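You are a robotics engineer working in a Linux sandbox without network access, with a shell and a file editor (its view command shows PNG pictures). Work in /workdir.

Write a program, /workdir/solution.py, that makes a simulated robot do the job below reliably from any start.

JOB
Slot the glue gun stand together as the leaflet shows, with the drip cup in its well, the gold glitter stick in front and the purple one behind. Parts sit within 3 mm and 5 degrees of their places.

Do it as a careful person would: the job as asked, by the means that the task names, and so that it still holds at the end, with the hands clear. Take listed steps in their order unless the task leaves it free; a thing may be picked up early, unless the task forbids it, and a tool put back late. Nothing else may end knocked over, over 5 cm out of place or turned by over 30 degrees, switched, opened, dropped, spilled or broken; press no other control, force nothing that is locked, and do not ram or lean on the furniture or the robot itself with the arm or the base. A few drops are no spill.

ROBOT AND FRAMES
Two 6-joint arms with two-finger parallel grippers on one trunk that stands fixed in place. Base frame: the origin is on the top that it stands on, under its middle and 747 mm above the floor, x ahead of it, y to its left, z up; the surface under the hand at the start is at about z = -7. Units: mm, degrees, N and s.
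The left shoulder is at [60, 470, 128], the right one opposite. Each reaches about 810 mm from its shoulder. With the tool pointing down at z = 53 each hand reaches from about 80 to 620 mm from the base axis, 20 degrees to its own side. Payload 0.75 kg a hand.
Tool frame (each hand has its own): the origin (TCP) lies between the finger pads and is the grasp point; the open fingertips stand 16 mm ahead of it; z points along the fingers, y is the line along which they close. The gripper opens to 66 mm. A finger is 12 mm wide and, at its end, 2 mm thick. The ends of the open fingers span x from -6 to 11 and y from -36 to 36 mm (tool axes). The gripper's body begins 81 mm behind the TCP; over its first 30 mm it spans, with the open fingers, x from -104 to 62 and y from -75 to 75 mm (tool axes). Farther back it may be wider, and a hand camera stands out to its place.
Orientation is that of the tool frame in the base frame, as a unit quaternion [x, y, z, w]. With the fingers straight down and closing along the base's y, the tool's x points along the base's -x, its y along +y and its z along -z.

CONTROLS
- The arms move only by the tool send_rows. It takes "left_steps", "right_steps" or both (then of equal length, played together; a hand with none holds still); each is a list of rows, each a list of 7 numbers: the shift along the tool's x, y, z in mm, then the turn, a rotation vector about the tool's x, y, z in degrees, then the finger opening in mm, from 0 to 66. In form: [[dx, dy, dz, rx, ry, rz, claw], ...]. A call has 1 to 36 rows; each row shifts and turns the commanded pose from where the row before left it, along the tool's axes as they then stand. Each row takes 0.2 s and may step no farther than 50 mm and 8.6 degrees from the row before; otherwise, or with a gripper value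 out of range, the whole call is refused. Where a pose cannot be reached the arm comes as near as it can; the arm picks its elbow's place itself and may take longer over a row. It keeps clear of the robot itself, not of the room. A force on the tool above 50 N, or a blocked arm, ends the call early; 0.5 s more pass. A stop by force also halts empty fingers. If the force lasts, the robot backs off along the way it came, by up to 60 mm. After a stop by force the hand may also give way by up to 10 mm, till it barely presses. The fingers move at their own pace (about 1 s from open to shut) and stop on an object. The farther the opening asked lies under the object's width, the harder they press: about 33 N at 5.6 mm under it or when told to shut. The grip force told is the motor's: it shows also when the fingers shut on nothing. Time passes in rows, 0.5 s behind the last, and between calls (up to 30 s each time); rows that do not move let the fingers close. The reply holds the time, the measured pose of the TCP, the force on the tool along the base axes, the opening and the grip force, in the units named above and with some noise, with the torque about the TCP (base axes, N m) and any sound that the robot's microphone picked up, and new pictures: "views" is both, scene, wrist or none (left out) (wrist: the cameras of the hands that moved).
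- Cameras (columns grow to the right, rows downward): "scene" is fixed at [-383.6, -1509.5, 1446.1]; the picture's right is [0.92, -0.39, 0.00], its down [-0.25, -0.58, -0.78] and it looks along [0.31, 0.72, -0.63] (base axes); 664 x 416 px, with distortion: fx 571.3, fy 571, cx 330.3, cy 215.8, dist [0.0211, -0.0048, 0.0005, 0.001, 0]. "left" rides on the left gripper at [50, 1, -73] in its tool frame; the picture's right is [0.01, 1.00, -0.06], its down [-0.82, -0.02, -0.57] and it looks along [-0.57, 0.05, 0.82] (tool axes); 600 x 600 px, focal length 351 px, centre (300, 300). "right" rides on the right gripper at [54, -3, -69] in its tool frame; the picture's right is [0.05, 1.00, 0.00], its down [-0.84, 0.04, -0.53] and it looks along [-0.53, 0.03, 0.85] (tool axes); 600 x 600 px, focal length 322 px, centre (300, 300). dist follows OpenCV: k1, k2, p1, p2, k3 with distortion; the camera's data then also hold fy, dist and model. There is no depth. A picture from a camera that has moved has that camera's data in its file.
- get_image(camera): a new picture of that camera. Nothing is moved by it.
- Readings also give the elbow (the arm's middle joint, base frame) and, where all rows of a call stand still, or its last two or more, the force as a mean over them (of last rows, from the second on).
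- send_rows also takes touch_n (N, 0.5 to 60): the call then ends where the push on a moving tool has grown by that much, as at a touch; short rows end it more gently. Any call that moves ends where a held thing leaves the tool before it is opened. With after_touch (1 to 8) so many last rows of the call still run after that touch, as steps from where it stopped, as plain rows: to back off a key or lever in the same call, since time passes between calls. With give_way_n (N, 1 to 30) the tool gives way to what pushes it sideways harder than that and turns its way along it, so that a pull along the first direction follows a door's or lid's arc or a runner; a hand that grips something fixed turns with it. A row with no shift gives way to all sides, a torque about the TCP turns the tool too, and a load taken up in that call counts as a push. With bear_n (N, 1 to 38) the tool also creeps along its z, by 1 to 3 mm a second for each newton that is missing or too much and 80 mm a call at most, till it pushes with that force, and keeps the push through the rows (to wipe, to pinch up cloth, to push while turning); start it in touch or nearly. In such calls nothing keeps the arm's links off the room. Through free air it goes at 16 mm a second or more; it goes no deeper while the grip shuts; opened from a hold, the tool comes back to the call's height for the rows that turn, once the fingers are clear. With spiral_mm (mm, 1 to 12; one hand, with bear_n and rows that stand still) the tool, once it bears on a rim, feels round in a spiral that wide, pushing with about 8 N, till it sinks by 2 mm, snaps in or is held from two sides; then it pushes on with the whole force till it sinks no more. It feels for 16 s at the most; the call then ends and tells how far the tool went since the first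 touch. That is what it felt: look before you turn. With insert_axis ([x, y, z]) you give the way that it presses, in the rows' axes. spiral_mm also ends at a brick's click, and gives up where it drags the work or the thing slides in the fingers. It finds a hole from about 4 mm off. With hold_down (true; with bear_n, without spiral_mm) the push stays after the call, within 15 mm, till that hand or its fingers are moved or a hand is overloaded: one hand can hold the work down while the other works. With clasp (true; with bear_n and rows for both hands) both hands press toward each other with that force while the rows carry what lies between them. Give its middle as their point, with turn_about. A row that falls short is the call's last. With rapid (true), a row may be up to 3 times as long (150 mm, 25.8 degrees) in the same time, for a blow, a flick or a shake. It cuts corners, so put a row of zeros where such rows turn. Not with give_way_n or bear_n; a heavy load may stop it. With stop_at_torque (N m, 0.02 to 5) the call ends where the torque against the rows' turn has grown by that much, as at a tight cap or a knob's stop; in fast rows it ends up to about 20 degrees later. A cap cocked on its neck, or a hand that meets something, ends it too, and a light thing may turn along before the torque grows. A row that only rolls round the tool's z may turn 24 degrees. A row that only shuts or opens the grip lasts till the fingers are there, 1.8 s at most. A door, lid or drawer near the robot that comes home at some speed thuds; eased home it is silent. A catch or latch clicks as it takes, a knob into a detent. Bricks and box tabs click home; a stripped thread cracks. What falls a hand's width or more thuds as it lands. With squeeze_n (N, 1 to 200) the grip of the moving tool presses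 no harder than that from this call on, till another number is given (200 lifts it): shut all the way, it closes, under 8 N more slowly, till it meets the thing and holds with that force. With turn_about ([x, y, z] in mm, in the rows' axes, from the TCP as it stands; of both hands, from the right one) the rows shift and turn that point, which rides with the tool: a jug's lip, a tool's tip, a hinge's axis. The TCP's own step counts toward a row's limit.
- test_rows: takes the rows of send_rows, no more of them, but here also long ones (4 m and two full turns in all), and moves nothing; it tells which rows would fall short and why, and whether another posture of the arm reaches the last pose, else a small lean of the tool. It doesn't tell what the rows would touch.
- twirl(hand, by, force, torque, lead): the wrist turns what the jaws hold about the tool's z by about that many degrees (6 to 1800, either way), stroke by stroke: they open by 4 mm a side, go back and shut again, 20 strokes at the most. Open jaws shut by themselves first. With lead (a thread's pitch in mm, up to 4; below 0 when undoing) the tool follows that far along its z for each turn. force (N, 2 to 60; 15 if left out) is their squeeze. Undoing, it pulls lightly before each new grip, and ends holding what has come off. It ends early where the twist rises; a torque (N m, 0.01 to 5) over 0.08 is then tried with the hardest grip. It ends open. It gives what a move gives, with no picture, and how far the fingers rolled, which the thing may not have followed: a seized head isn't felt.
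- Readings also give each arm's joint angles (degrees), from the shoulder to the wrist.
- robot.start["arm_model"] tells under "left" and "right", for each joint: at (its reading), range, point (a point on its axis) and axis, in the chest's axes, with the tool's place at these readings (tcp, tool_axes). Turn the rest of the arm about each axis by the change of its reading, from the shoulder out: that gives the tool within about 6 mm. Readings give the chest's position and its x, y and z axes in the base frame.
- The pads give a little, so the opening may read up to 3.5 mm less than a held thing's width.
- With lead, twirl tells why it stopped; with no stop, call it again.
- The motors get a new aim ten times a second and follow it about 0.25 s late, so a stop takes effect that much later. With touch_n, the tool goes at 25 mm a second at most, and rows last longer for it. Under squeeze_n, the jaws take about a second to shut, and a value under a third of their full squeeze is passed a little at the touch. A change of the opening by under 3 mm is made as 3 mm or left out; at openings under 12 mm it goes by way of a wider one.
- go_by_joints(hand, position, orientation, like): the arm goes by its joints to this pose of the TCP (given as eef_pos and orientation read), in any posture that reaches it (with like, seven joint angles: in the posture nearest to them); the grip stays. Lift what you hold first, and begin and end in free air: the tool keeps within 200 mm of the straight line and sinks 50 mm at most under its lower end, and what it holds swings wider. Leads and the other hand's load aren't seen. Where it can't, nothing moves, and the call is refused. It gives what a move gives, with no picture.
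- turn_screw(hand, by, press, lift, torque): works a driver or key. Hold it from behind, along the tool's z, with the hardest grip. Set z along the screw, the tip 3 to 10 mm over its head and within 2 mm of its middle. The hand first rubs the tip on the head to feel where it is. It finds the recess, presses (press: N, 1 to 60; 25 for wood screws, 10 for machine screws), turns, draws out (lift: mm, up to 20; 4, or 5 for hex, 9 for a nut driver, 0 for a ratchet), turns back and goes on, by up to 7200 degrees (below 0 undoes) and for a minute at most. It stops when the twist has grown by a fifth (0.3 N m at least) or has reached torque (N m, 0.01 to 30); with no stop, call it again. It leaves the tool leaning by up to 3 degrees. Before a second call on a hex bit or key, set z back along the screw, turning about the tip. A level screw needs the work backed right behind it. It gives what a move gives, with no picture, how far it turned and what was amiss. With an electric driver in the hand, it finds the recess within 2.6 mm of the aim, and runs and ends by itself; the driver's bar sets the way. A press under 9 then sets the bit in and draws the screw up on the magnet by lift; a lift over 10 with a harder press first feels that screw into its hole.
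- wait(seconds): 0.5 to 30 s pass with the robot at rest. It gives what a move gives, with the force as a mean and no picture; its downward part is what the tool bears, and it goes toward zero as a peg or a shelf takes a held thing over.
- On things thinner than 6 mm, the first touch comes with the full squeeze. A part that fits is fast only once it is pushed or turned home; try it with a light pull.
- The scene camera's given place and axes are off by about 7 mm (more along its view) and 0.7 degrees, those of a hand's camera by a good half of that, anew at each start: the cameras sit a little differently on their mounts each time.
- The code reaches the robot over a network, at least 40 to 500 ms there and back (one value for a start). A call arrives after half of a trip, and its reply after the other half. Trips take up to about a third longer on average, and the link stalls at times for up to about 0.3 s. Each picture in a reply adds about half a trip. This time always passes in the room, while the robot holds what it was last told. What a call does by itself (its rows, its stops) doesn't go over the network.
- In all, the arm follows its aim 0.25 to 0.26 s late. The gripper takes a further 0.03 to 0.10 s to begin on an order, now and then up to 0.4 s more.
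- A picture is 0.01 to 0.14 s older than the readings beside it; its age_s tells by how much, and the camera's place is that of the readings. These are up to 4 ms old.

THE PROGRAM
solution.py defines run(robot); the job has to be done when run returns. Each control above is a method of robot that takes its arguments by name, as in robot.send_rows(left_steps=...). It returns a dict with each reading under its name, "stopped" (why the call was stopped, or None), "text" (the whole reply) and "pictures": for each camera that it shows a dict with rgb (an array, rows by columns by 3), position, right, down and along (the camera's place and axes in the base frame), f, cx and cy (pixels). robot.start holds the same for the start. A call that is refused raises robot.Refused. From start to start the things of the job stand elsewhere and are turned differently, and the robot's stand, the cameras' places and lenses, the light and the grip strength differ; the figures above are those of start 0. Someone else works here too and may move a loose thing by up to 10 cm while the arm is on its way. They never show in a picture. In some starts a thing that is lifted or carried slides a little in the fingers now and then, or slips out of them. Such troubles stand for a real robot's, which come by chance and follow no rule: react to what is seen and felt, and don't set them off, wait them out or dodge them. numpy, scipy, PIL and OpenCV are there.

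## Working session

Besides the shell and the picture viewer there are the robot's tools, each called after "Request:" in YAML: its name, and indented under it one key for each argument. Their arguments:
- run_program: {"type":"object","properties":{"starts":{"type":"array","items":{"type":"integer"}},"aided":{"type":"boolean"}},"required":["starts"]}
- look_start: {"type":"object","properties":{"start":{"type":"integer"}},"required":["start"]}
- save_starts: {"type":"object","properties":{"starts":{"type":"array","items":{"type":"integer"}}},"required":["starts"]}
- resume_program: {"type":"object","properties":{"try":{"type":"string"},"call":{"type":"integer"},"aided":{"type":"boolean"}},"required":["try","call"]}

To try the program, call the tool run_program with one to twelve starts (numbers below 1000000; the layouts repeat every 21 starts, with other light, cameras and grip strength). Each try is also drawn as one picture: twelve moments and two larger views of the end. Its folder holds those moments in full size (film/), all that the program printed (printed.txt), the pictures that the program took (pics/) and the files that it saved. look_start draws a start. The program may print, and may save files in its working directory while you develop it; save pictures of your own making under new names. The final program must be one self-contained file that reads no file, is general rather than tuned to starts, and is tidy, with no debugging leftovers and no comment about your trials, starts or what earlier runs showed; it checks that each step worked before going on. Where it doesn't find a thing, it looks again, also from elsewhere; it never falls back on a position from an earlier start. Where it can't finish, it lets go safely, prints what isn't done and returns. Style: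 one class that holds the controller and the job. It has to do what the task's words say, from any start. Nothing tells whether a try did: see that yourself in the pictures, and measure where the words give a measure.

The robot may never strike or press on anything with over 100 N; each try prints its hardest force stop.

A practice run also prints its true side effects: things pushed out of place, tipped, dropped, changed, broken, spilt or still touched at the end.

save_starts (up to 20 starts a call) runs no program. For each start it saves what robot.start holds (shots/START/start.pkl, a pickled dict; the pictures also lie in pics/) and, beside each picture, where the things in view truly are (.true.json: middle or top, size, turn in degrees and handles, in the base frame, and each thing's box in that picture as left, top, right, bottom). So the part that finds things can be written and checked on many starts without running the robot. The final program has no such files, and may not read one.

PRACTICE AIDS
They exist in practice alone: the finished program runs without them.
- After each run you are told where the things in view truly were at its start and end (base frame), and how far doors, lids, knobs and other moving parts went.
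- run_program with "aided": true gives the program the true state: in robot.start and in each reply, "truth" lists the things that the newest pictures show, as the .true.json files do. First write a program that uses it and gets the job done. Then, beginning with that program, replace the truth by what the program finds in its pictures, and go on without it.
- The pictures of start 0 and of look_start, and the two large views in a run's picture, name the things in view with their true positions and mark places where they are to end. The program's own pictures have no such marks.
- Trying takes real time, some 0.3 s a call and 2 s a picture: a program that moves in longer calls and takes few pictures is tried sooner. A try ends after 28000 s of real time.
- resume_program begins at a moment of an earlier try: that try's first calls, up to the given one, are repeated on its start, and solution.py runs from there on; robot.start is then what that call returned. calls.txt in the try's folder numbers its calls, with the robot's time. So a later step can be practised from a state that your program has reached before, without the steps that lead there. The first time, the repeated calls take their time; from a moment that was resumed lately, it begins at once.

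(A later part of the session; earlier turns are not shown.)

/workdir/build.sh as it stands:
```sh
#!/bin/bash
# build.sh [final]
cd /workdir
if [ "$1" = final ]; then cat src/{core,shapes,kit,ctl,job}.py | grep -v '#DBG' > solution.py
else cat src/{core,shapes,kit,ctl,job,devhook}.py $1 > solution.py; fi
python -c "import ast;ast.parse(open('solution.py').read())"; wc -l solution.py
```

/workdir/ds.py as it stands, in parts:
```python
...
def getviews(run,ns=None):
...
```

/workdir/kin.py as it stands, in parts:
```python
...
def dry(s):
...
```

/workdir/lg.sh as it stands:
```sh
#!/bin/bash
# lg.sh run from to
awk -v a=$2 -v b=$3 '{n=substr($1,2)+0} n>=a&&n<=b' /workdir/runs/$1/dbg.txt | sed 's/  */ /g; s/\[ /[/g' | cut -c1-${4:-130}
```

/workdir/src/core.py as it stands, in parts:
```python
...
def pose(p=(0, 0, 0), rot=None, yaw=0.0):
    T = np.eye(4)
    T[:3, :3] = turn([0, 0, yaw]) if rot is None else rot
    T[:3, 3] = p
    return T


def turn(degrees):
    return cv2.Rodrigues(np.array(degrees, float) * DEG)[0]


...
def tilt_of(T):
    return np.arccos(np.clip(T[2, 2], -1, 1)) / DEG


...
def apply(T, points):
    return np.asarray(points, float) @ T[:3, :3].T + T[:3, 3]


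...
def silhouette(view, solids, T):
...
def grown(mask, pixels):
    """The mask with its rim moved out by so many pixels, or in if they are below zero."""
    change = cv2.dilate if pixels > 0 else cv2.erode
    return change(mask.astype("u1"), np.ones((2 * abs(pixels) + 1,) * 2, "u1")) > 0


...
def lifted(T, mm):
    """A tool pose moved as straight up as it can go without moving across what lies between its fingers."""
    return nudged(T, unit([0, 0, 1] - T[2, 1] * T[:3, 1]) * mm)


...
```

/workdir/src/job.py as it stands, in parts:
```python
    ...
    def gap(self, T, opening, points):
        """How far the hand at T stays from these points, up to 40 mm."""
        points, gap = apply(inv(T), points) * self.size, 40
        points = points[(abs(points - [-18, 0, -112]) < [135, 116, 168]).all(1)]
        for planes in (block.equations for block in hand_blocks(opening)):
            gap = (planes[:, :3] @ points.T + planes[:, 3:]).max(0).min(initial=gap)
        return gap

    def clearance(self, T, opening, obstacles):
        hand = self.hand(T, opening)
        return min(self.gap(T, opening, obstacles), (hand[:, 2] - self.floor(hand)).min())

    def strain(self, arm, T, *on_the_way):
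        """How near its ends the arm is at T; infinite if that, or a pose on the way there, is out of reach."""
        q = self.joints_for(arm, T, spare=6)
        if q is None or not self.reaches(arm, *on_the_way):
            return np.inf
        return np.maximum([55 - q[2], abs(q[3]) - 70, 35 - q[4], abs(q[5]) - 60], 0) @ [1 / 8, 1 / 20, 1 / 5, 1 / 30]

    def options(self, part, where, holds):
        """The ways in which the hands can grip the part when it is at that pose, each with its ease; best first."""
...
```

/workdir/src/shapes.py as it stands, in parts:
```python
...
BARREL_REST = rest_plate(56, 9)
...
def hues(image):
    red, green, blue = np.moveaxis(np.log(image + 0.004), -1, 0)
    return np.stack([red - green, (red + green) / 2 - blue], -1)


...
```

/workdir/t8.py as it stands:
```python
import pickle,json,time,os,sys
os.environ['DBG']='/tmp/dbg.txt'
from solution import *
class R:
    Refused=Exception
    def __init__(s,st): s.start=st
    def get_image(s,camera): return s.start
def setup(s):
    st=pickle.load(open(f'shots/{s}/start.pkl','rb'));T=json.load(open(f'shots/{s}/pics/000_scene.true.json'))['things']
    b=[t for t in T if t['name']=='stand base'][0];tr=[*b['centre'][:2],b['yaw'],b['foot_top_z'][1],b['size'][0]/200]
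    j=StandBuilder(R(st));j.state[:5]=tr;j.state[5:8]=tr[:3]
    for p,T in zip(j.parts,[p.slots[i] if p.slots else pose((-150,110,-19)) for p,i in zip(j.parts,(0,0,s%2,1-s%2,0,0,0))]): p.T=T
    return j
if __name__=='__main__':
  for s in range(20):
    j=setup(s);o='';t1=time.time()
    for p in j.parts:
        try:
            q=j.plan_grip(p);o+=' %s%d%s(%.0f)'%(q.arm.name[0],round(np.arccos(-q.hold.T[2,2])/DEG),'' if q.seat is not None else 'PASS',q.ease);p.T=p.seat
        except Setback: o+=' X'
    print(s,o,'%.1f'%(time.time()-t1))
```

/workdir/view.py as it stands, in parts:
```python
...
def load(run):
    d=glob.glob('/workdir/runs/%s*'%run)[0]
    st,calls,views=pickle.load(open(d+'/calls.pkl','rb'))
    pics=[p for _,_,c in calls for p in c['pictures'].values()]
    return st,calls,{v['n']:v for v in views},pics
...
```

```bash
cd /workdir; for s in 0 2 10; do echo == $s; grep -E "plan|DROP|STOP|SETBACK|TEXT|real|\] grip" runs/015_start$s/dbg.txt | cut -c1-190; done
```

```text
== 0
[12] plan back side left lean 10 (1, 0, 46) w 6  final 11.11
[20] grip 4.80 [ 0.15  0.26  0.05 -0.27  0.05  0.03] [ 1.69 -0.86  3.64]
[22] DROP back side [-174.04   33.14   32.93]
[24] SETBACK dropped
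[52] TEXT right hand out of reach, approached as far as the arm can: row 16 (row 16: the arm would meet the robot's body; short by 28.0 mm and 3.0 degrees)
[52] STOP right None True [ 23.99 -19.24   1.51   0.5   -1.34  -3.04]
[52] SETBACK the right hand was stopped
[76] TEXT right hand out of reach, approached as far as the arm can: row 16 (row 16: the arm would meet the robot's body; short by 19.0 mm and 2.0 degrees)
[76] STOP right None True [ 16.7  -14.93   4.67   0.93  -0.83  -1.94]
[76] SETBACK the right hand was stopped
[101] TEXT left hand out of reach, approached as far as the arm can: row 13 (row 13: the arm can't take that pose from this posture; short by 22.0 mm and 7.0 degrees)
[101] STOP left None True [21.8  -6.33 29.33  2.94 -2.92 -4.58]
[101] SETBACK the left hand was stopped
[102] TEXT left hand out of reach, approached as far as the arm can: row 2 (row 2: the arm can't take that pose from this posture; short by 33.0 mm and 5.0 degrees)
[102] STOP left None True [-200.99  205.25  -59.45  -13.73  -10.35   59.87]
[102] SETBACK the left hand was stopped
[105] TEXT left hand out of reach, approached as far as the arm can: row 2 (row 2: the arm can't take that pose from this posture; short by 30.0 mm and 5.0 degrees)
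[105] STOP left None True [-200.21  204.72  -59.41  -13.87  -10.24   59.02]
[105] SETBACK the left hand was stopped
[106] TEXT left hand out of reach, approached as far as the arm can: row 2 (row 2: the arm can't take that pose from this posture; short by 31.0 mm and 5.0 degrees)
[106] STOP left None True [-199.14  202.93  -59.77  -13.92   -9.59   58.37]
[106] SETBACK the left hand was stopped
[141] plan back side left lean 29 (1, 0, 46) w 6  final 8.35
[149] grip 4.80 [-0.14 -0.16  1.    0.06  0.03  0.06] [ 0.4  -1.08  3.15]
[177] plan front side left lean 10 (1, 0, 46) w 6  final 11.67
[186] grip 4.80 [ 0.86 -0.6  -1.1  -0.15 -0.22  0.01] [ 0.72 -0.46  3.17]
[210] plan nozzle rest right lean 0 (0, 0, 25) w 6  final 12.14
[218] grip 4.80 [ 0.43 -0.52 -0.44  0.17 -0.16  0.18] [-0.96 -1.17  2.24]
[220] DROP nozzle rest [ 70.37  19.48 100.48]
[221] TEXT heard: thud
[222] SETBACK dropped
[235] plan nozzle rest right lean 0 (25, 0, 40) w 6   5.03
[243] grip 4.80 [-1.5  -0.25 -0.22  0.13  0.03  0.08] [0.1  0.53 3.38]
[245] plan nozzle rest left lean 90 (25, 0, 40) w 6 over  6.94
[255] grip 4.80 [ 0.82  0.2  -0.13 -0.16 -0.1   0.01] [-4.77  6.54  0.35]
[262] plan nozzle rest right lean 89 (0, 0, 25) w 6 over final -0.75
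[272] grip 5.00 [-0.36  0.25  0.31 -0.02  0.05 -0.05] [-4.02 -5.74  2.19]
[303] plan barrel rest right lean 0 (0, 0, 31) w 6  final 12.99
[311] grip 4.80 [ 0.12  0.18 -2.03  0.19 -0.17  0.34] [1.13 0.33 4.28]
[313] DROP barrel rest [191.6  -21.48  80.  ]
[314] TEXT heard: thud
[315] SETBACK dropped
[334] plan barrel rest right lean 0 (0, 0, 31) w 6  final 12.97
[342] grip 4.80 [ 0.54  0.64 -0.52 -0.04 -0.15 -0.31] [0.21 0.14 3.16]
[372] plan drip cup left lean 1 (0, 0, 24) w 45  final 12.42
[380] grip 44.50 [-0.89  0.1  -1.83  0.03  0.15  0.07] [-1.23  1.68  2.07]
[382] DROP drip cup [-78.43  25.74  53.02]
[384] SETBACK dropped
[398] plan drip cup left lean 0 (0, 0, 24) w 45  final 12.45
[406] grip 44.50 [-0.06 -0.85  0.88  0.06 -0.31 -0.2 ] [-2.49  4.59  0.62]
[434] plan gold stick right lean 0 (0, 0, 74) w 11  final 12.97
[442] grip 9.60 [-1.08  0.35  0.58  0.15  0.08  0.15] [-0.54 -0.2   3.2 ]
[444] DROP gold stick [ 94.35 -18.15  93.76]
[445] TEXT heard: thud
[446] SETBACK dropped
[459] plan gold stick right lean 0 (0, 0, 74) w 11  final 12.97
[467] grip 9.40 [ 0.62 -0.62 -2.11 -0.19  0.28  0.  ] [-2.01 -2.64  0.92]
[490] plan purple stick right lean 0 (0, 0, 74) w 11  final 12.99
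[498] grip 9.60 [-0.06 -1.13 -1.89 -0.03  0.08 -0.23] [2.19 0.93 4.12]
[500] DROP purple stick [104.84  39.5   95.43]
[502] SETBACK dropped
[515] plan purple stick right lean 0 (0, 0, 50) w 11   6.25
[523] grip 9.60 [-0.17 -0.05 -1.19  0.08 -0.11 -0.11] [0.53 0.78 4.4 ]
[525] plan purple stick left lean 82 (0, 0, 88) w 11 over  10.94
[529] SETBACK the purple stick is not where it was
[531] plan purple stick left lean 53 (0, 0, 88) w 11 over  15.00
[541] grip 9.60 [ 0.58  0.28 -0.39  0.19 -0.15  0.26] [0.36 0.31 3.05]
[548] plan purple stick right lean 58 (0, 0, 74) w 11 over final 14.93
[558] grip 9.60 [-0.35  0.19 -1.3  -0.17 -0.1   0.14] [-5.02 -5.82  0.16]
[584] real time 1079.62 cpu 145.39
== 2
[12] plan back side left lean 0 (1, 0, 46) w 6  final 12.82
[20] grip 4.60 [ 0.49  0.46  0.23  0.13  0.11 -0.15] [ 1.43 -1.19  4.09]
[22] DROP back side [-149.4    30.85   31.67]
[24] SETBACK dropped
[49] SETBACK no grip brings the back side to its place
[58] SETBACK no grip brings the back side to its place
[67] SETBACK no grip brings the back side to its place
[76] SETBACK no grip brings the back side to its place
[85] SETBACK no grip brings the back side to its place
[86] SETBACK giving up on the back side
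[88] plan front side left lean 0 (1, 0, 46) w 6  final 12.97
[96] grip 4.60 [ 0.68 -1.23 -1.43  0.1   0.12 -0.28] [0.17 0.38 1.75]
[125] plan drip cup left lean 0 (0, 0, 24) w 45  final 11.91
[133] grip 41.40 [ 0.72 -1.12 -1.15 -0.15 -0.04  0.17] [ 1.78 -2.79  3.99]
[135] DROP drip cup [-42.88  51.46  56.31]
[137] SETBACK dropped
[151] plan drip cup left lean 0 (0, 0, 24) w 45  final 11.91
[159] grip 41.80 [-0.03  1.19 -2.78 -0.18 -0.06  0.01] [ 0.94 -1.99  4.15]
[187] plan gold stick right lean 0 (0, 0, 74) w 11  final 12.98
[195] grip 8.70 [ 0.84 -0.19 -1.72  0.03 -0.45  0.05] [0.76 0.28 3.2 ]
[197] DROP gold stick [107.37   1.43  97.07]
[198] TEXT heard: thud
[199] SETBACK dropped
[232] plan gold stick right lean 1 (0, 0, 74) w 11  final 12.95
[240] grip 8.70 [-0.97  1.41 -0.47 -0.17  0.11 -0.08] [-0.83 -1.47  2.66]
[263] plan purple stick right lean 0 (0, 0, 74) w 11  final 12.98
[271] grip 8.70 [ 0.92  0.7  -0.14  0.   -0.03  0.07] [-0.4   0.1   3.38]
[273] DROP purple stick [106.7   41.11  35.25]
[275] SETBACK dropped
[288] plan purple stick right lean 1 (0, 0, 70) w 11   5.32
[296] grip 9.10 [ 3.52  3.71  1.98  0.12 -0.02 -0.4 ] [-1.45 -2.97  5.2 ]
[298] plan purple stick left lean 60 (0, 0, 74) w 11 over final 15.00
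[308] grip 8.70 [ 0.3   0.75 -0.33 -0.23  0.06  0.08] [-5.99  7.06 -0.27]
[339] real time 509.57 cpu 83.77
== 10
[12] plan back side left lean 20 (1, 0, 46) w 6  final 9.39
[21] grip 4.90 [ 0.36  1.27  0.27  0.09 -0.33  0.18] [ 0.88 -0.54  3.7 ]
[23] DROP back side [-64.43  27.22  34.03]
[25] SETBACK dropped
[46] plan back side left lean 8 (-27, 0, 3) w 20   3.15
[55] grip 18.90 [ 0.05 -0.46 -2.74  0.08  0.22  0.08] [ 0.95 -0.73  2.5 ]
[57] plan back side right lean 58 (1, 0, 46) w 6 over final 14.72
[67] grip 4.90 [ 0.64  0.08  0.2  -0.24  0.07  0.25] [-5.23 -6.5  -0.1 ]
[96] plan front side left lean 20 (1, 0, 46) w 6  final 10.30
[105] grip 4.90 [ 0.11 -0.86 -0.92 -0.1   0.05 -0.12] [0.32 0.1  3.07]
[137] plan nozzle rest right lean 0 (0, 0, 25) w 6  final 10.63
[145] grip 4.90 [ 0.4   0.92 -0.5   0.04  0.12  0.23] [0.2  0.83 4.34]
[147] DROP nozzle rest [119.05  -4.94 101.16]
[148] TEXT heard: thud
[149] SETBACK dropped
[163] plan nozzle rest right lean 3 (24.0, 0, 43) w 28   2.16
[171] grip 27.80 [-0.17 -2.38  1.17 -0.26 -0.08  0.83] [-5.08 -5.08  7.34]
[173] plan nozzle rest left lean 60 (25, 0, 40) w 6 over  8.45
[183] grip 4.90 [-0.01  0.49  0.78  0.01 -0.03 -0.09] [-4.27  6.33 -0.12]
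[190] plan nozzle rest right lean 64 (27, 0, 24) w 6 over  13.98
[194] SETBACK the nozzle rest is not where it was
[196] plan nozzle rest right lean 64 (27, 0, 24) w 6 over  13.98
[200] SETBACK the nozzle rest is not where it was
[219] plan nozzle rest left lean 0 (27, 0, 24) w 6   5.49
[227] grip 4.90 [ 0.44 -0.01 -1.49  0.03  0.25 -0.15] [-0.81  0.78  2.02]
[229] plan nozzle rest right lean 90 (0, 0, 25) w 6 over final 4.31
[233] SETBACK the nozzle rest is not where it was
[235] plan nozzle rest right lean 90 (0, 0, 25) w 6 over final 4.31
[245] grip 4.90 [-1.14  0.92  0.38 -0.2  -0.06 -0.06] [-2.1  -4.2   0.91]
[287] plan barrel rest right lean 0 (0, 0, 31) w 6  final 12.99
[295] grip 4.90 [ 0.54  0.52 -0.35  0.02 -0.24 -0.03] [0.26 0.42 3.51]
[297] DROP barrel rest [92.75  8.11 99.61]
[298] TEXT heard: thud
[299] SETBACK dropped
[313] plan barrel rest right lean 20 (0, 0, 20.0) w 40   2.67
[315] SETBACK the barrel rest is not where it was
[327] plan barrel rest right lean 20 (0, 0, 20.0) w 40   2.67
[329] SETBACK the barrel rest is not where it was
[341] plan barrel rest right lean 20 (0, 0, 20.0) w 40   2.67
[343] SETBACK the barrel rest is not where it was
[355] plan barrel rest right lean 20 (0, 0, 20.0) w 40   2.66
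[357] SETBACK the barrel rest is not where it was
[369] plan barrel rest right lean 20 (0, 0, 20.0) w 40   2.66
[371] SETBACK the barrel rest is not where it was
[373] SETBACK giving up on the barrel rest
[375] plan drip cup left lean 0 (0, 0, 24) w 45  final 12.48
[383] grip 44.00 [-1.29 -0.46 -2.07 -0.11  0.07 -0.14] [-2.76  2.77  1.82]
[385] DROP drip cup [-94.63  18.79  58.21]
[387] SETBACK dropped
[401] plan drip cup left lean 0 (0, 0, 24) w 45  final 12.48
[409] grip 44.80 [ 0.08  0.11 -0.04  0.03 -0.1  -0.22] [ 0.39 -0.11  3.54]
[433] plan gold stick right lean 0 (0, 0, 74) w 11  final 12.97
[441] grip 9.50 [ 0.94  1.12 -0.71  0.09  0.08  0.04] [-0.21 -0.01  2.9 ]
[443] DROP gold stick [ 83.73 -29.13  97.56]
[444] TEXT heard: thud
[445] SETBACK dropped
[458] plan gold stick left lean 43 (0, 0, 74) w 11  final 3.70
[467] grip 9.70 [ 1.8   0.91  3.08 -0.23 -1.09  0.36] [-0.43  0.33  6.65]
[491] plan purple stick right lean 0 (0, 0, 74) w 11  final 12.99
[499] grip 9.70 [-0.93 -0.51 -2.24 -0.25  0.32  0.06] [0.49 0.4  2.92]
[501] DROP purple stick [160.79  69.36  97.15]
[502] TEXT heard: thud
[503] SETBACK dropped
[515] plan purple stick right lean 1 (0, 0, 74) w 11  final 12.96
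[523] grip 9.70 [-0.33  0.48 -0.65  0.04 -0.17  0.04] [1.36 1.06 3.28]
[545] real time 1001.17 cpu 102.54
```

```bash
cd /workdir && sed -n '/DROP back/,/plan back/p' runs/015_start0/dbg.txt | grep -E "find|look|STOP|True" | cut -c1-130 | head -90; cat cl.py; sed -n 1,200p runs/015_start0/calls.txt | sed -n '100,103p' | cut -c1-300
```

```text
[30] look #8 left k0.993 board [-0.06 -0.06  0.03]
[31] look #9 right k0.993 board [-0.04 -0.06  0.03]
[31] find back side [-10 210  55]
[33] look #10 right k0.994 board [-0.04 -0.06  0.03]
[35] look #11 right k0.994 board [-0.04 -0.06  0.03]
[37] look #12 right k0.994 board [-0.04 -0.05  0.02]
[37] find back side [ 70  35 -20]
[40] look #13 left k0.994 board [-0.03 -0.05  0.02]
[43] look #14 right k0.994 board [ 0.02 -0.05  0.03]
[45] look #15 right k0.994 board [ 0.03 -0.05  0.03]
[45] find back side [145 210  55]
[47] look #16 right k0.994 board [ 0.04 -0.05  0.03]
[49] look #17 right k0.994 board [ 0.04 -0.05  0.03]
[51] look #18 right k0.994 board [ 0.04 -0.05  0.03]
[51] find back side [-130 -230  -20]
[52] STOP right None True [ 23.99 -19.24   1.51   0.5   -1.34  -3.04]
[54] look #19 left k0.994 board [ 0.03 -0.05  0.03]
[55] look #20 right k0.994 board [ 0.03 -0.05  0.03]
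[55] find back side [-10 210  85]
[57] look #21 right k0.994 board [ 0.03 -0.05  0.03]
[59] look #22 right k0.994 board [ 0.03 -0.04  0.03]
[61] look #23 right k0.994 board [ 0.03 -0.04  0.03]
[61] find back side [ 65  35 -20]
[64] look #24 left k0.994 board [ 0.03 -0.04  0.03]
[67] look #25 right k0.994 board [ 0.04 -0.05  0.03]
[69] look #26 right k0.994 board [ 0.05 -0.05  0.03]
[69] find back side [145 210  55]
[71] look #27 right k0.994 board [ 0.05 -0.05  0.03]
[73] look #28 right k0.994 board [ 0.06 -0.05  0.03]
[75] look #29 right k0.994 board [ 0.06 -0.05  0.03]
[75] find back side [-115 -230  -20]
[76] STOP right None True [ 16.7  -14.93   4.67   0.93  -0.83  -1.94]
[78] look #30 left k0.994 board [ 0.06 -0.05  0.03]
[79] look #31 right k0.994 board [ 0.06 -0.05  0.03]
[79] find back side [-15 205  85]
[81] look #32 right k0.994 board [ 0.06 -0.05  0.03]
[83] look #33 right k0.994 board [ 0.05 -0.04  0.03]
[85] look #34 right k0.994 board [ 0.06 -0.04  0.03]
[85] find back side [ 60  35 -20]
[88] look #35 left k0.994 board [ 0.05 -0.04  0.03]
[91] look #36 right k0.994 board [ 0.06 -0.05  0.03]
[93] look #37 right k0.994 board [ 0.07 -0.05  0.03]
[93] find back side [135 210  55]
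[95] look #38 right k0.994 board [ 0.07 -0.05  0.03]
[97] look #39 right k0.994 board [ 0.07 -0.05  0.03]
[99] look #40 right k0.994 board [ 0.07 -0.05  0.03]
[99] find back side [-470 -135  -20]
[101] STOP left None True [21.8  -6.33 29.33  2.94 -2.92 -4.58]
[102] STOP left None True [-200.99  205.25  -59.45  -13.73  -10.35   59.87]
[103] look #41 left k0.994 board [ 0.07 -0.05  0.03]
[104] look #42 right k0.994 board [ 0.07 -0.05  0.03]
[104] find back side [ 40 170  85]
[105] STOP left None True [-200.21  204.72  -59.41  -13.87  -10.24   59.02]
[106] STOP left None True [-199.14  202.93  -59.77  -13.92   -9.59   58.37]
[107] look #43 left k0.995 board [ 0.07 -0.05  0.03]
[108] look #44 right k0.995 board [ 0.07 -0.05  0.03]
[108] find back side [125 210  40]
[111] look #45 right k0.995 board [ 0.07 -0.05  0.03]
[113] look #46 right k0.995 board [ 0.07 -0.05  0.03]
[115] look #47 right k0.995 board [ 0.07 -0.04  0.03]
[115] find back side [-170 -230  -20]
[118] look #48 right k0.995 board [ 0.07 -0.04  0.03]
[121] look #49 left k0.995 board [ 0.07 -0.04  0.03]
[123] look #50 left k0.995 board [ 0.06 -0.04  0.03]
[123] find back side [-90 210 -20]
[125] look #51 left k0.995 board [ 0.06 -0.04  0.03]
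[127] look #52 left k0.995 board [ 0.06 -0.04  0.03]
[127] find back side [-160  210   40]
[129] look #53 left k0.995 board [ 0.06 -0.04  0.03]
[131] look #54 left k0.995 board [ 0.06 -0.04  0.03]
[133] look #55 left k0.995 board [ 0.06 -0.04  0.03]
[133] find back side [-170   20   40]
[136] look #56 right k0.995 board [ 0.06 -0.04  0.03]
[139] look #57 left k0.995 board [ 0.06 -0.04  0.03]
[141] look #58 left k0.995 board [ 0.05 -0.03  0.03]
[141]    confirm back side m0.83 n1124 c0.94 [-175.17   33.88   19.94] [ 0.1  69.52  0.08] True
[141]    confirm back side m0.83 n1125 c0.94 [-175.15   33.88   19.93] [ 0.11 69.48  0.07] True
[141]    confirm back side m0.83 n1125 c0.94 [-175.16   33.88   19.94] [ 0.11 69.49  0.07] True
[141]    confirm back side m0.83 n1115 c0.94 [-175.18   33.87   19.93] [ 0.09 69.56  0.09] True
[141]    confirm back side m0.83 n1121 c0.94 [-175.16   33.88   19.94] [ 0.1  69.53  0.08] True
[141]    confirm back side m0.82 n1121 c0.94 [-175.15   33.89   19.91] [ 0.1  69.53  0.07] True
[141]    confirm back side m0.83 n1125 c0.94 [-175.16   33.88   19.95] [ 0.11 69.5   0.07] True
[141]    confirm back side m0.83 n1125 c0.94 [-175.16   33.88   19.95] [ 0.11 69.49  0.07] True
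[141]    confirm front side m0.86 n963 c0.86 [-229.97  -45.24  -13.91] [0.22 0.02 0.01] True
[141]    confirm nozzle rest m0.82 n210 c0.94 [264.72 -19.88 -13.91] [ 0.12 -0.08 90.09] True
[141]    confirm barrel rest m0.84 n228 c0.96 [189.9  -20.04 -13.83] [ 0.    0.08 89.97] True
[141]    confirm drip cup m0.75 n324 c0.75 [-123.1   118.62  -17.77] [ 0.13 -0.38  0.01] True
[141]    confirm gold stick m0.78 n109 c0.83 [185.11 114.7  -13.13] [0.06 0.05 0.03] True
from view import *
st,calls,views,pics=load(sys.argv[1])
for i in range(int(sys.argv[2])-1,int(sys.argv[3])):
    n,k,c=calls[i]
    if n=='send_rows':
        h='left' if 'left_steps' in k else 'right'
        print(i+1,h,len(k[h+'_steps']),'t',c['t'],c[h+'_eef_pos'],'F',c[h+'_ft_force'],'w',c[h+'_grip_width'],c[h+'_grip_force'],c[h+'_joint angles'],c['stopped'])
100 242.0 s send_rows
101 245.9 s send_rows
102 247.3 s send_rows
103 247.7 s get_image
```

```bash
cd /workdir && python cl.py 015_start0 50 53;  python cl.py 015_start0 97 103; cat view.py | head -30
```

```text
50 right 7 t 107.0 [340.8, -258.8, 263.0] F [6.9, 4.3, 3.9] w 66.0 0.0 [39.0, -21.5, 0.0, 111.0, -4.1, 58.6, 11.2] None
52 right 17 t 116.2 [46.2, -2.6, 184.5] F [1.5, -8.5, -3.6] w 66.0 0.1 [94.6, 11.3, 0.0, 85.4, -7.2, 68.3, 30.1] None
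53 right 16 t 120.4 [296.9, -281.0, 240.0] F [-5.4, -2.2, -4.8] w 66.0 0.0 [37.3, -12.4, 0.0, 101.3, 1.9, 88.5, -46.6] None
98 right 7 t 233.9 [339.8, -244.7, 261.8] F [5.7, 4.3, 3.7] w 66.0 0.1 [41.1, -19.6, 0.0, 109.4, -4.7, 59.1, 13.8] None
100 right 11 t 242.0 [296.2, -276.7, 238.5] F [-4.8, -3.7, -4.6] w 66.0 0.1 [38.0, -11.6, 0.0, 100.9, 2.0, 88.7, -45.8] None
101 left 14 t 245.9 [110.7, 456.7, 179.2] F [3.3, 0.1, 4.6] w 66.0 0.0 [4.9, -74.8, 0.0, 143.5, 2.6, 97.9, -17.6] None
102 left 13 t 247.3 [110.6, 456.6, 178.8] F [1.8, 0.3, 4.2] w 66.0 0.1 [-8.8, -75.5, 0.0, 143.7, 6.1, 98.7, -30.9] None
# view.py run out n[,n..] [scale] [cols] [focus: part name or x,y,z] [half-size px] [raw]
import sys,pickle,glob
from dev import *
exec(open('/workdir/src/kit.py').read())
def load(run):
    d=glob.glob('/workdir/runs/%s*'%run)[0]
    st,calls,views=pickle.load(open(d+'/calls.pkl','rb'))
    pics=[p for _,_,c in calls for p in c['pictures'].values()]
    return st,calls,{v['n']:v for v in views},pics
def getview(views,pics,n):
    d=views[n];rgb=cv2.imdecode(pics[n]['rgb'],1)
    return Record(rgb=rgb,image=prep(rgb),free=np.unpackbits(d['free']).reshape(600,600)>0,T=d['T'],f=d['f'],centre=d['centre'],maps=None,parts=d['parts'],n=n,tint=d['tint'],hand=d['hand'])
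if __name__=='__main__':
    a=sys.argv;st,calls,views,pics=load(a[1]);s=float(a[4]) if len(a)>4 else 1;cols=int(a[5]) if len(a)>5 else 2
    K={p.name:p for p in kit()};ims=[]
    for n in map(int,a[3].split(',')):
        v=getview(views,pics,n);bs=[Record(solids=BASE,T=np.eye(4))]+[Record(solids=K[k].solids,T=T) for k,T in v.parts if T is not None]
        im=draw(v,[] if 'raw' in a else bs,[Record(solids=RACKS,T=views[n].get('racks',np.eye(4)))],s)
        if len(a)>7:
            c=[float(x) for x in a[6].split(',')] if ',' in a[6] else apply(dict(v.parts)[a[6]],K[a[6]].middle)
            uv=(599-project(v,np.array(c)))*s;h=int(int(a[7])*s);im=cv2.getRectSubPix(im,(2*h,2*h),tuple(map(float,np.rint(uv)+.5)))
        cv2.putText(im,'%d %s'%(n,v.hand),(4,14),0,.5,(0,255,255),1);ims.append(im)
    while len(ims)%cols: ims.append(ims[0]*0)
    cv2.imwrite(a[2],np.vstack([np.hstack(ims[i:i+cols]) for i in range(0,len(ims),cols)]))
```

```bash
cd /workdir && cat > tr.py <<'EOF'
# tr.py RUN name [thr]: when a thing's true place changed
from view import *
st,calls,views,pics=load(sys.argv[1]);last=None;thr=float(sys.argv[3]) if len(sys.argv)>3 else .6
for i,(n,k,c) in enumerate(calls):
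    T=c.get('truth') or [];T=T['things'] if isinstance(T,dict) else T
    for t in T:
        if sys.argv[2] in t['name'] and c['pictures']:
            p=np.array(t['centre'])
            if last is None or abs(p-last).max()>thr: print(i+1,p,t.get('yaw'),t.get('tilt'));last=p
EOF
python tr.py 015_start0 "project board"; python cl.py 015_start0 1 584 | awk -F'F ' '{split($2,a,/[][, ]+/); if (a[2]^2+a[3]^2+a[4]^2>150) print}' | cut -c1-120 | head -20
```

```text
3 [342. -28.   6.] -91.0 0
17 [ 240.  -27. -281.] -91.0 0
30 [342. -28.   6.] -91.0 0
143 [ 240.  -27. -281.] -91.0 0
146 [342. -28.   6.] -91.0 0
146 [ 240.  -27. -281.] -91.0 0
153 [342. -28.   6.] -91.0 0
153 [ 240.  -27. -281.] -91.0 0
154 [342. -28.   6.] -91.0 0
154 [ 240.  -27. -281.] -91.0 0
157 [342. -28.   6.] -91.0 0
157 [ 240.  -27. -281.] -91.0 0
158 [342. -28.   6.] -91.0 0
158 [ 240.  -27. -281.] -91.0 0
171 [342. -28.   6.] -91.0 0
171 [ 240.  -27. -281.] -91.0 0
172 [342. -28.   6.] -91.0 0
172 [ 240.  -27. -281.] -91.0 0
176 [342. -28.   6.] -91.0 0
183 [ 240.  -27. -281.] -91.0 0
190 [342. -28.   6.] -91.0 0
190 [ 240.  -27. -281.] -91.0 0
191 [342. -28.   6.] -91.0 0
191 [ 240.  -27. -281.] -91.0 0
194 [342. -28.   6.] -91.0 0
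194 [ 240.  -27. -281.] -91.0 0
195 [342. -28.   6.] -91.0 0
195 [ 240.  -27. -281.] -91.0 0
204 [342. -28.   6.] -91.0 0
204 [ 240.  -27. -281.] -91.0 0
205 [342. -28.   6.] -91.0 0
205 [ 240.  -27. -281.] -91.0 0
209 [342. -28.   6.] -91.0 0
215 [ 240.  -27. -281.] -91.0 0
227 [342. -28.   6.] -91.0 0
237 [ 240.  -27. -281.] -91.0 0
240 [342. -28.   6.] -91.0 0
240 [ 240.  -27. -281.] -91.0 0
245 [342. -28.   6.] -91.0 0
245 [ 240.  -27. -281.] -91.0 0
249 [342. -28.   6.] -91.0 0
262 [341. -33.   6.] -91.0 0
281 [ 240.  -27. -281.] -91.0 0
282 [341. -33.   6.] -91.0 0
282 [ 240.  -27. -281.] -91.0 0
285 [341. -33.   6.] -91.0 0
285 [ 240.  -27. -281.] -91.0 0
286 [341. -33.   6.] -91.0 0
286 [ 240.  -27. -281.] -91.0 0
298 [341. -33.   6.] -91.0 0
298 [ 240.  -27. -281.] -91.0 0
299 [341. -33.   6.] -91.0 0
299 [ 240.  -27. -281.] -91.0 0
302 [341. -33.   6.] -91.0 0
305 [ 240.  -27. -281.] -91.0 0
308 [341. -33.   6.] -91.0 0
308 [ 240.  -27. -281.] -91.0 0
320 [341. -33.   6.] -91.0 0
336 [ 240.  -27. -281.] -91.0 0
339 [341. -33.   6.] -91.0 0
339 [ 240.  -27. -281.] -91.0 0
346 [341. -33.   6.] -91.0 0
350 [ 240.  -27. -281.] -91.0 0
351 [341. -33.   6.] -91.0 0
351 [ 240.  -27. -281.] -91.0 0
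367 [341. -33.   6.] -91.0 0
367 [ 240.  -27. -281.] -91.0 0
368 [341. -33.   6.] -91.0 0
368 [ 240.  -27. -281.] -91.0 0
371 [341. -33.   6.] -91.0 0
374 [ 240.  -27. -281.] -91.0 0
377 [341. -33.   6.] -91.0 0
377 [ 240.  -27. -281.] -91.0 0
390 [341. -33.   6.] -91.0 0
400 [ 240.  -27. -281.] -91.0 0
403 [341. -33.   6.] -91.0 0
403 [ 240.  -27. -281.] -91.0 0
410 [341. -33.   6.] -91.0 0
410 [ 240.  -27. -281.] -91.0 0
411 [341. -33.   6.] -91.0 0
411 [ 240.  -27. -281.] -91.0 0
414 [341. -33.   6.] -91.0 0
414 [ 240.  -27. -281.] -91.0 0
415 [341. -33.   6.] -91.0 0
415 [ 240.  -27. -281.] -91.0 0
428 [341. -33.   6.] -91.0 0
428 [ 240.  -27. -281.] -91.0 0
429 [341. -33.   6.] -91.0 0
429 [ 240.  -27. -281.] -91.0 0
433 [341. -33.   6.] -91.0 0
464 [ 240.  -27. -281.] -91.0 0
471 [341. -33.   6.] -91.0 0
471 [ 240.  -27. -281.] -91.0 0
472 [341. -33.   6.] -91.0 0
472 [ 240.  -27. -281.] -91.0 0
475 [341. -33.   6.] -91.0 0
475 [ 240.  -27. -281.] -91.0 0
476 [341. -33.   6.] -91.0 0
476 [ 240.  -27. -281.] -91.0 0
485 [341. -33.   6.] -91.0 0
485 [ 240.  -27. -281.] -91.0 0
486 [341. -33.   6.] -91.0 0
486 [ 240.  -27. -281.] -91.0 0
489 [341. -33.   6.] -91.0 0
517 [ 240.  -27. -281.] -91.0 0
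520 [341. -33.   6.] -91.0 0
520 [ 240.  -27. -281.] -91.0 0
525 [341. -33.   6.] -91.0 0
525 [ 240.  -27. -281.] -91.0 0
529 [341. -33.   6.] -91.0 0
567 [ 240.  -27. -281.] -91.0 0
568 [341. -33.   6.] -91.0 0
568 [ 240.  -27. -281.] -91.0 0
571 [341. -33.   6.] -91.0 0
571 [ 240.  -27. -281.] -91.0 0
572 [341. -33.   6.] -91.0 0
572 [ 240.  -27. -281.] -91.0 0
581 [341. -33.   6.] -91.0 0
581 [ 240.  -27. -281.] -91.0 0
582 [341. -33.   6.] -91.0 0
582 [ 240.  -27. -281.] -91.0 0
32 right 12 t 62.0 [423.6, -39.6, 233.5] F [-9.7, -13.7, -6.4] w 66.0 0.1 [52.1, 37.8, 0.0, 33.2, -6.5, 94.9, 31.0] None
34 right 8 t 65.4 [441.7, -123.4, 244.6] F [11.1, 8.5, 5.4] w 66.0 0.1 [39.1, 16.1, 0.0, 68.5, 8.4, 73.0, -20.2] None
39 left 12 t 80.3 [303.4, -3.2, 174.1] F [-6.0, 11.7, -1.8] w 66.0 0.1 [63.0, 26.3, 0.0, 64.2, -0.5, 76.3, -6.5] None
56 right 13 t 125.8 [430.5, -37.2, 274.2] F [-9.7, -12.4, -8.5] w 66.0 0.0 [53.4, 32.9, 0.0, 36.1, -11.3, 88.4, 31.8] No
58 right 8 t 129.2 [442.9, -122.9, 274.2] F [11.5, 9.3, 4.0] w 66.0 0.0 [38.7, 17.6, 0.0, 60.6, 9.1, 79.6, -19.7] None
63 left 12 t 143.8 [301.5, 0.4, 173.1] F [-5.4, 10.8, -3.4] w 66.0 0.2 [62.9, 25.4, 0.0, 65.8, -0.4, 75.6, -6.6] None
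70 right 12 t 163.8 [423.9, -194.1, 234.8] F [9.2, 7.8, 3.8] w 66.0 0.0 [38.1, 8.2, 0.0, 79.9, -2.3, 76.0, 19.4] None
80 right 13 t 189.2 [425.8, -26.2, 272.8] F [-9.9, -13.8, -6.9] w 66.0 0.1 [54.5, 36.2, 0.0, 30.3, -11.6, 91.5, 32.4] No
82 right 8 t 192.5 [438.2, -113.9, 273.8] F [11.2, 9.6, 4.7] w 66.0 0.0 [40.0, 18.3, 0.0, 59.7, 8.6, 80.0, -18.3] None
117 right 18 t 278.9 [23.9, 56.9, 183.9] F [1.3, -12.5, -4.4] w 66.0 0.1 [95.8, 23.9, 0.0, 66.5, -5.1, 74.6, 27.5] None
128 left 8 t 307.5 [439.0, 160.0, 209.4] F [-9.0, 8.5, -4.3] w 66.0 0.0 [42.6, 17.6, 0.0, 71.0, -8.1, 79.5, 24.1] None
135 right 14 t 325.7 [279.2, 55.4, 243.5] F [-6.3, -15.6, -6.8] w 66.0 0.0 [66.5, 39.1, 0.0, 29.1, 2.4, 95.7, -2.1] None
140 left 12 t 337.8 [326.5, 151.4, 212.5] F [-6.2, 9.6, -4.7] w 66.0 0.1 [54.2, 18.2, 0.0, 69.5, -8.9, 102.5, -30.4] Non
188 left 11 t 424.2 [284.7, -45.1, 98.2] F [-6.2, 14.5, -1.9] w 4.8 32.8 [66.0, 39.6, 0.0, 55.3, 1.2, 77.7, -23.4] None
201 left 3 t 443.2 [282.8, -47.0, 60.7] F [-5.3, 11.5, -1.9] w 23.8 0.2 [66.1, 40.8, 0.0, 60.2, 1.8, 71.1, -23.6] None
206 left 7 t 451.9 [289.9, -40.4, 159.1] F [-6.9, 16.6, -6.2] w 66.0 0.1 [65.6, 42.1, 0.0, 38.8, 0.3, 93.8, -22.6] None
229 left 12 t 500.7 [305.8, -13.1, 229.8] F [-7.3, 13.8, -7.0] w 66.0 0.1 [63.4, 31.5, 0.0, 44.6, -1.1, 91.4, -5.6] None
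283 right 2 t 620.2 [292.3, -5.1, 126.0] F [7.7, 15.8, 1.3] w 4.8 33.2 [62.9, 33.4, 0.0, 60.5, 1.4, 84.5, 63.7] None
287 right 3 t 624.9 [296.6, -10.5, 111.1] F [6.9, 15.3, 1.6] w 4.8 32.9 [62.5, 32.6, 0.0, 64.8, 0.7, 80.5, 62.9] None
294 right 1 t 635.6 [298.3, -11.4, 75.4] F [-5.3, -11.1, -2.2] w 4.8 32.4 [62.3, 33.9, 0.0, 69.4, 0.7, 74.4, 63.4] None
```

```bash
cd /workdir && ./lg.sh 015_start10 313 315 | cut -c1-170 | tail -8; ./lg.sh 015_start10 190 194 | cut -c1-170| tail -7;  ./lg.sh 015_start10 229 233 | cut -c1-170| tail -7; ./lg.sh 015_start0 525 529 | cut -c1-170| tail -7; ./lg.sh 015_start2 49 49 | grep "back side" | tail -3
```

```text
[313] passes 2 5.17 32 10
[313] plan barrel rest right lean 20 (0, 0, 20.0) w 40 2.67
[315] cal base m0.73 n107 [0.08 -0.65 -0.03 -0.04 0.01 0.07]
[315] cal racks m0.73 n118 [0.15 0.14 0.09 -0.08 -0.03 0.08]
[315] look #82 right k0.999 board [0.78 -1.04 -0.26]
[315] confirm barrel rest m0.82 n313 c0.05 [98.42 8.31 3.61] [-83.58 83.6 -58.48] False
[315] take step [-0.08 0.25 -0. -0.23 -0.14 0.09]
[315] SETBACK the barrel rest is not where it was
[190] watch step [0.8 -0.01 -0.91 0.21 0.71 -0.12] sd [0.16 0.03 0.14 0.09 0.15 0.07]
[190] passes 2 1.79 1 12
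[190] plan nozzle rest right lean 64 (27, 0, 24) w 6 over 13.98
[194] look #54 right k1.000 board [0.45 -0.34 -0.05]
[194] confirm nozzle rest m0.16 n5 c0.47 [-79.73 -25.88 186.48] [132.66 20.07 76.74] False
[194] take step [0.02 -0.97 -0.06 0.35 -0.02 0.61]
[194] SETBACK the nozzle rest is not where it was
[229] passes 1 9.53 1 12
[229] plan nozzle rest right lean 90 (0, 0, 25) w 6 over final 4.31
[233] cal base m0.88 n189 [-3.46 -0.19 2.98 0.01 0.36 0.55]
[233] look #64 right k0.999 board [0.47 -0.48 -0.07]
[233] confirm nozzle rest m0.38 n71 c0.20 [-75.51 -29.22 171.52] [126.58 6.94 122.95] False
[233] take step [-8.82 -4.45 5.79 1.24 -2.03 -0.02]
[233] SETBACK the nozzle rest is not where it was
[525] passes 2 8.50 1 10
[525] plan purple stick left lean 82 (0, 0, 88) w 11 over 10.94
[529] cal base m0.73 n73 [-0.52 -1.36 -1.02 0.07 0.09 -0. ]
[529] look #166 left k0.995 board [1.51 -0.04 0.14]
[529] confirm purple stick m0.00 n0 c0.00 [-33.8 33.79 198.83] [0.06 -155.28 90.94] False
[529] take step [0. 0. 0. 0. 0. 0.]
[529] SETBACK the purple stick is not where it was
[49] RESULT back side [-0.15 -0.12 -0.37 -0.03 0.01 0.19] m0.05
[49] confirm back side m0.82 n1134 c0.95 [-180.45 51.3 -14.69] [-89.1 13. -13.06] True
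[49] SETBACK no grip brings the back side to its place
```

```bash
cd /workdir && sed -i "s/if sys.argv\[2\] in t\['name'\]/if t['name'].endswith(sys.argv[2]) and t['centre'][2]>-100/" tr.py && python view.py 015_start10 /tmp/a.png 82,54,64 0.55 3 && python view.py 015_start0 /tmp/b.png 166,86,87 0.55 3 && python -c "
import cv2,numpy as np
cv2.imwrite('/tmp/m.png',np.vstack([cv2.imread('/tmp/a.png'),cv2.imread('/tmp/b.png')]))"; ./lg.sh 015_start0 245 262 | grep -E "look|grip" | cut -c1-100; python cl.py 015_start0 246 261 | cut -c1-140
```

```text
[245] look #88 right k0.995 board [0.61 -0.25 -0.12]
[249] look #89 left k0.995 board [0.61 -0.25 -0.12]
[252] look #90 left k0.995 board [0.61 -0.25 -0.12]
[255] grip 4.80 [0.82 0.2 -0.13 -0.16 -0.1 0.01] [-4.77 6.54 0.35]
[262] look #91 left k0.995 board [0.61 -0.25 -0.12]
246 right 23 t 539.9 [291.7, -21.7, 161.7] F [1.1, 0.8, 3.9] w 4.8 33.1 [48.3, 16.4, 0.0, 123.9, 132.8, 58.7, 33.6] None
247 left 15 t 543.9 [288.7, 119.5, 217.4] F [1.0, 0.2, 4.4] w 66.0 0.1 [32.1, 0.4, 0.0, 131.6, 107.9, 67.3, -127.7] None
248 left 3 t 545.6 [286.1, 60.1, 214.8] F [-4.1, 5.3, 1.0] w 66.0 0.1 [41.5, 6.1, 0.0, 124.8, 115.1, 60.4, -129.8] None
250 left 3 t 547.9 [286.2, 41.7, 213.9] F [-4.0, 5.2, 0.4] w 22.3 0.1 [44.1, 7.8, 0.0, 122.1, 116.7, 57.5, -130.1] None
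251 left 5 t 549.8 [285.0, 7.8, 216.3] F [-4.3, 5.8, 0.6] w 22.3 0.0 [48.3, 11.5, 0.0, 117.3, 121.4, 54.8, -132.3] None
253 left 2 t 551.9 [285.3, 3.1, 216.5] F [-5.1, 5.6, -0.1] w 22.3 0.1 [48.7, 12.1, 0.0, 116.2, 121.0, 54.5, -131.5] None
254 left 3 t 553.4 [284.1, -3.7, 216.4] F [-4.3, 6.8, 2.0] w 22.3 0.0 [49.5, 12.9, 0.0, 115.2, 121.6, 54.0, -131.3] None
255 left 3 t 555.3 [284.6, -4.0, 216.6] F [-4.7, 6.3, 0.4] w 4.8 33.0 [49.5, 12.9, 0.0, 115.1, 121.6, 53.8, -131.3] None
256 right 1 t 556.4 [292.5, -21.7, 161.6] F [-0.3, -4.8, -2.0] w 4.8 32.9 [48.4, 16.4, 0.0, 124.0, 133.3, 58.6, 33.7] None
257 right 3 t 558.6 [292.5, -21.7, 161.6] F [0.4, -0.8, -0.9] w 21.8 0.1 [48.4, 16.4, 0.0, 124.0, 133.3, 58.5, 33.8] None
258 right 7 t 561.0 [290.3, -73.5, 163.8] F [5.1, 5.8, -5.0] w 21.8 0.0 [42.0, 11.2, 0.0, 132.5, 128.4, 63.7, 34.4] None
259 right 3 t 563.1 [289.8, -73.5, 164.7] F [5.0, 4.5, -4.4] w 66.0 0.1 [42.0, 11.1, 0.0, 132.5, 128.3, 63.8, 34.5] None
260 right 3 t 564.6 [289.4, -130.5, 167.3] F [5.7, 4.4, -6.3] w 66.0 0.1 [32.8, 6.1, 0.0, 139.9, 120.6, 69.7, 35.7] None
261 right 34 t 572.4 [296.2, -276.2, 241.2] F [0.9, -0.8, -3.8] w 66.0 0.0 [38.0, -11.9, 0.0, 100.6, 2.1, 88.7, -46.1] None
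```

View /tmp/m.png

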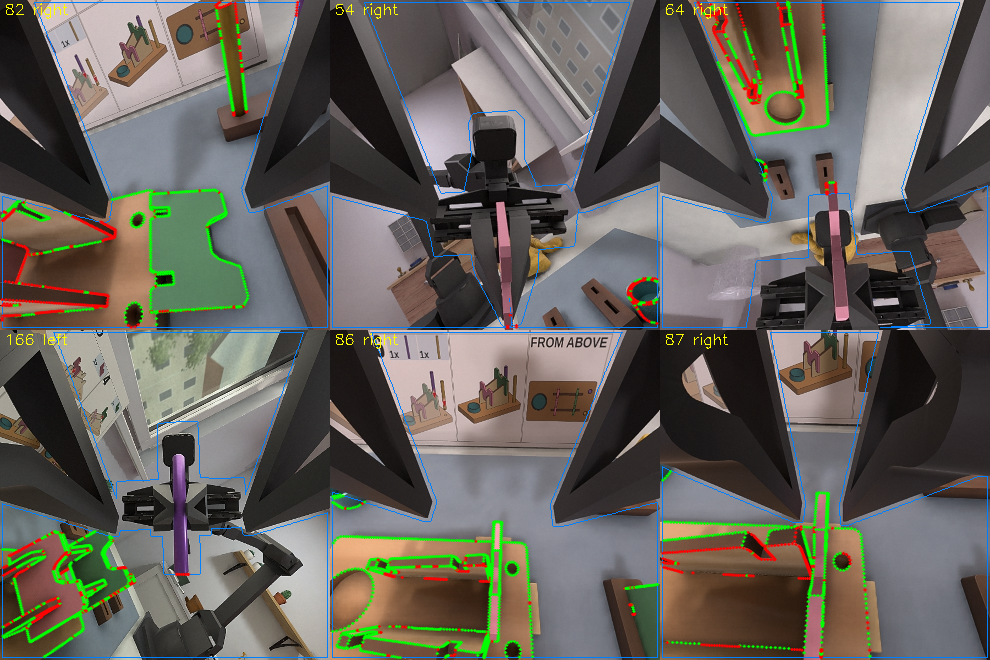

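```bash
cd /workdir && ./build.sh >/dev/null && cat > t20.py <<'EOF'
from kin import *
import ds
j,vs=ds.getviews('015_start10',[79,80,81,82])
T=pose([98.42,8.31,3.61],turn([-83.58,83.6,-58.48]))
for v in vs:
    m=grown(silhouette(v,BARREL_REST,T),-3)&v.free;print(v.tint,np.median(hues(v.image/v.tint)[m],0),np.median(hues(v.image)[m],0))
j=dry(2);p=j.parts[0];T=p.T=pose([-180.45,51.3,-14.69],turn([-89.1,13.,-13.06]));j.parts[4].T=pose((-27,92,-19))
obstacles = np.vstack([j.obstacles(p), apply(T, p.solids[0].at)]);out={}
for h in p.catches:
    X=lifted(T@h.T,5);lean=180-tilt_of(X)
    if lean<62:
        g=j.clearance(X,h.opening,obstacles);st=min(j.strain(arm,X,lifted(X,70)) for arm in j.arms)
        if g>out.get(h.point,(-99,))[0]: out[h.point]=np.array((g,lean,j.gap(X,h.opening,obstacles),st))
print(out,len(j.options(p,T,p.catches)))
EOF
python t20.py
```

```text
[0.81 1.12 1.06] [-0.66  0.45] [-0.97  0.35]
[0.93 0.98 1.09] [-0.69  0.36] [-0.74  0.24]
[0.89 0.98 1.13] [-0.66  0.41] [-0.75  0.23]
[0.88 1.18 0.94] [-0.49  0.15] [-0.77  0.23]
{(-7, 0, 41): array([-13.77,  15.01,  -3.53,   0.77]), (20, 0, 3): array([-13.81,   0.22,  -3.09,   3.03]), (-27, 0, 3): array([-13.78,  14.78,  -3.28,   3.38]), (38, 0, 78): array([ 1.01, 14.78,  1.08,  3.23]), (-39, 0, 55): array([0.86, 0.22, 0.86, 0.  ])} 1
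```

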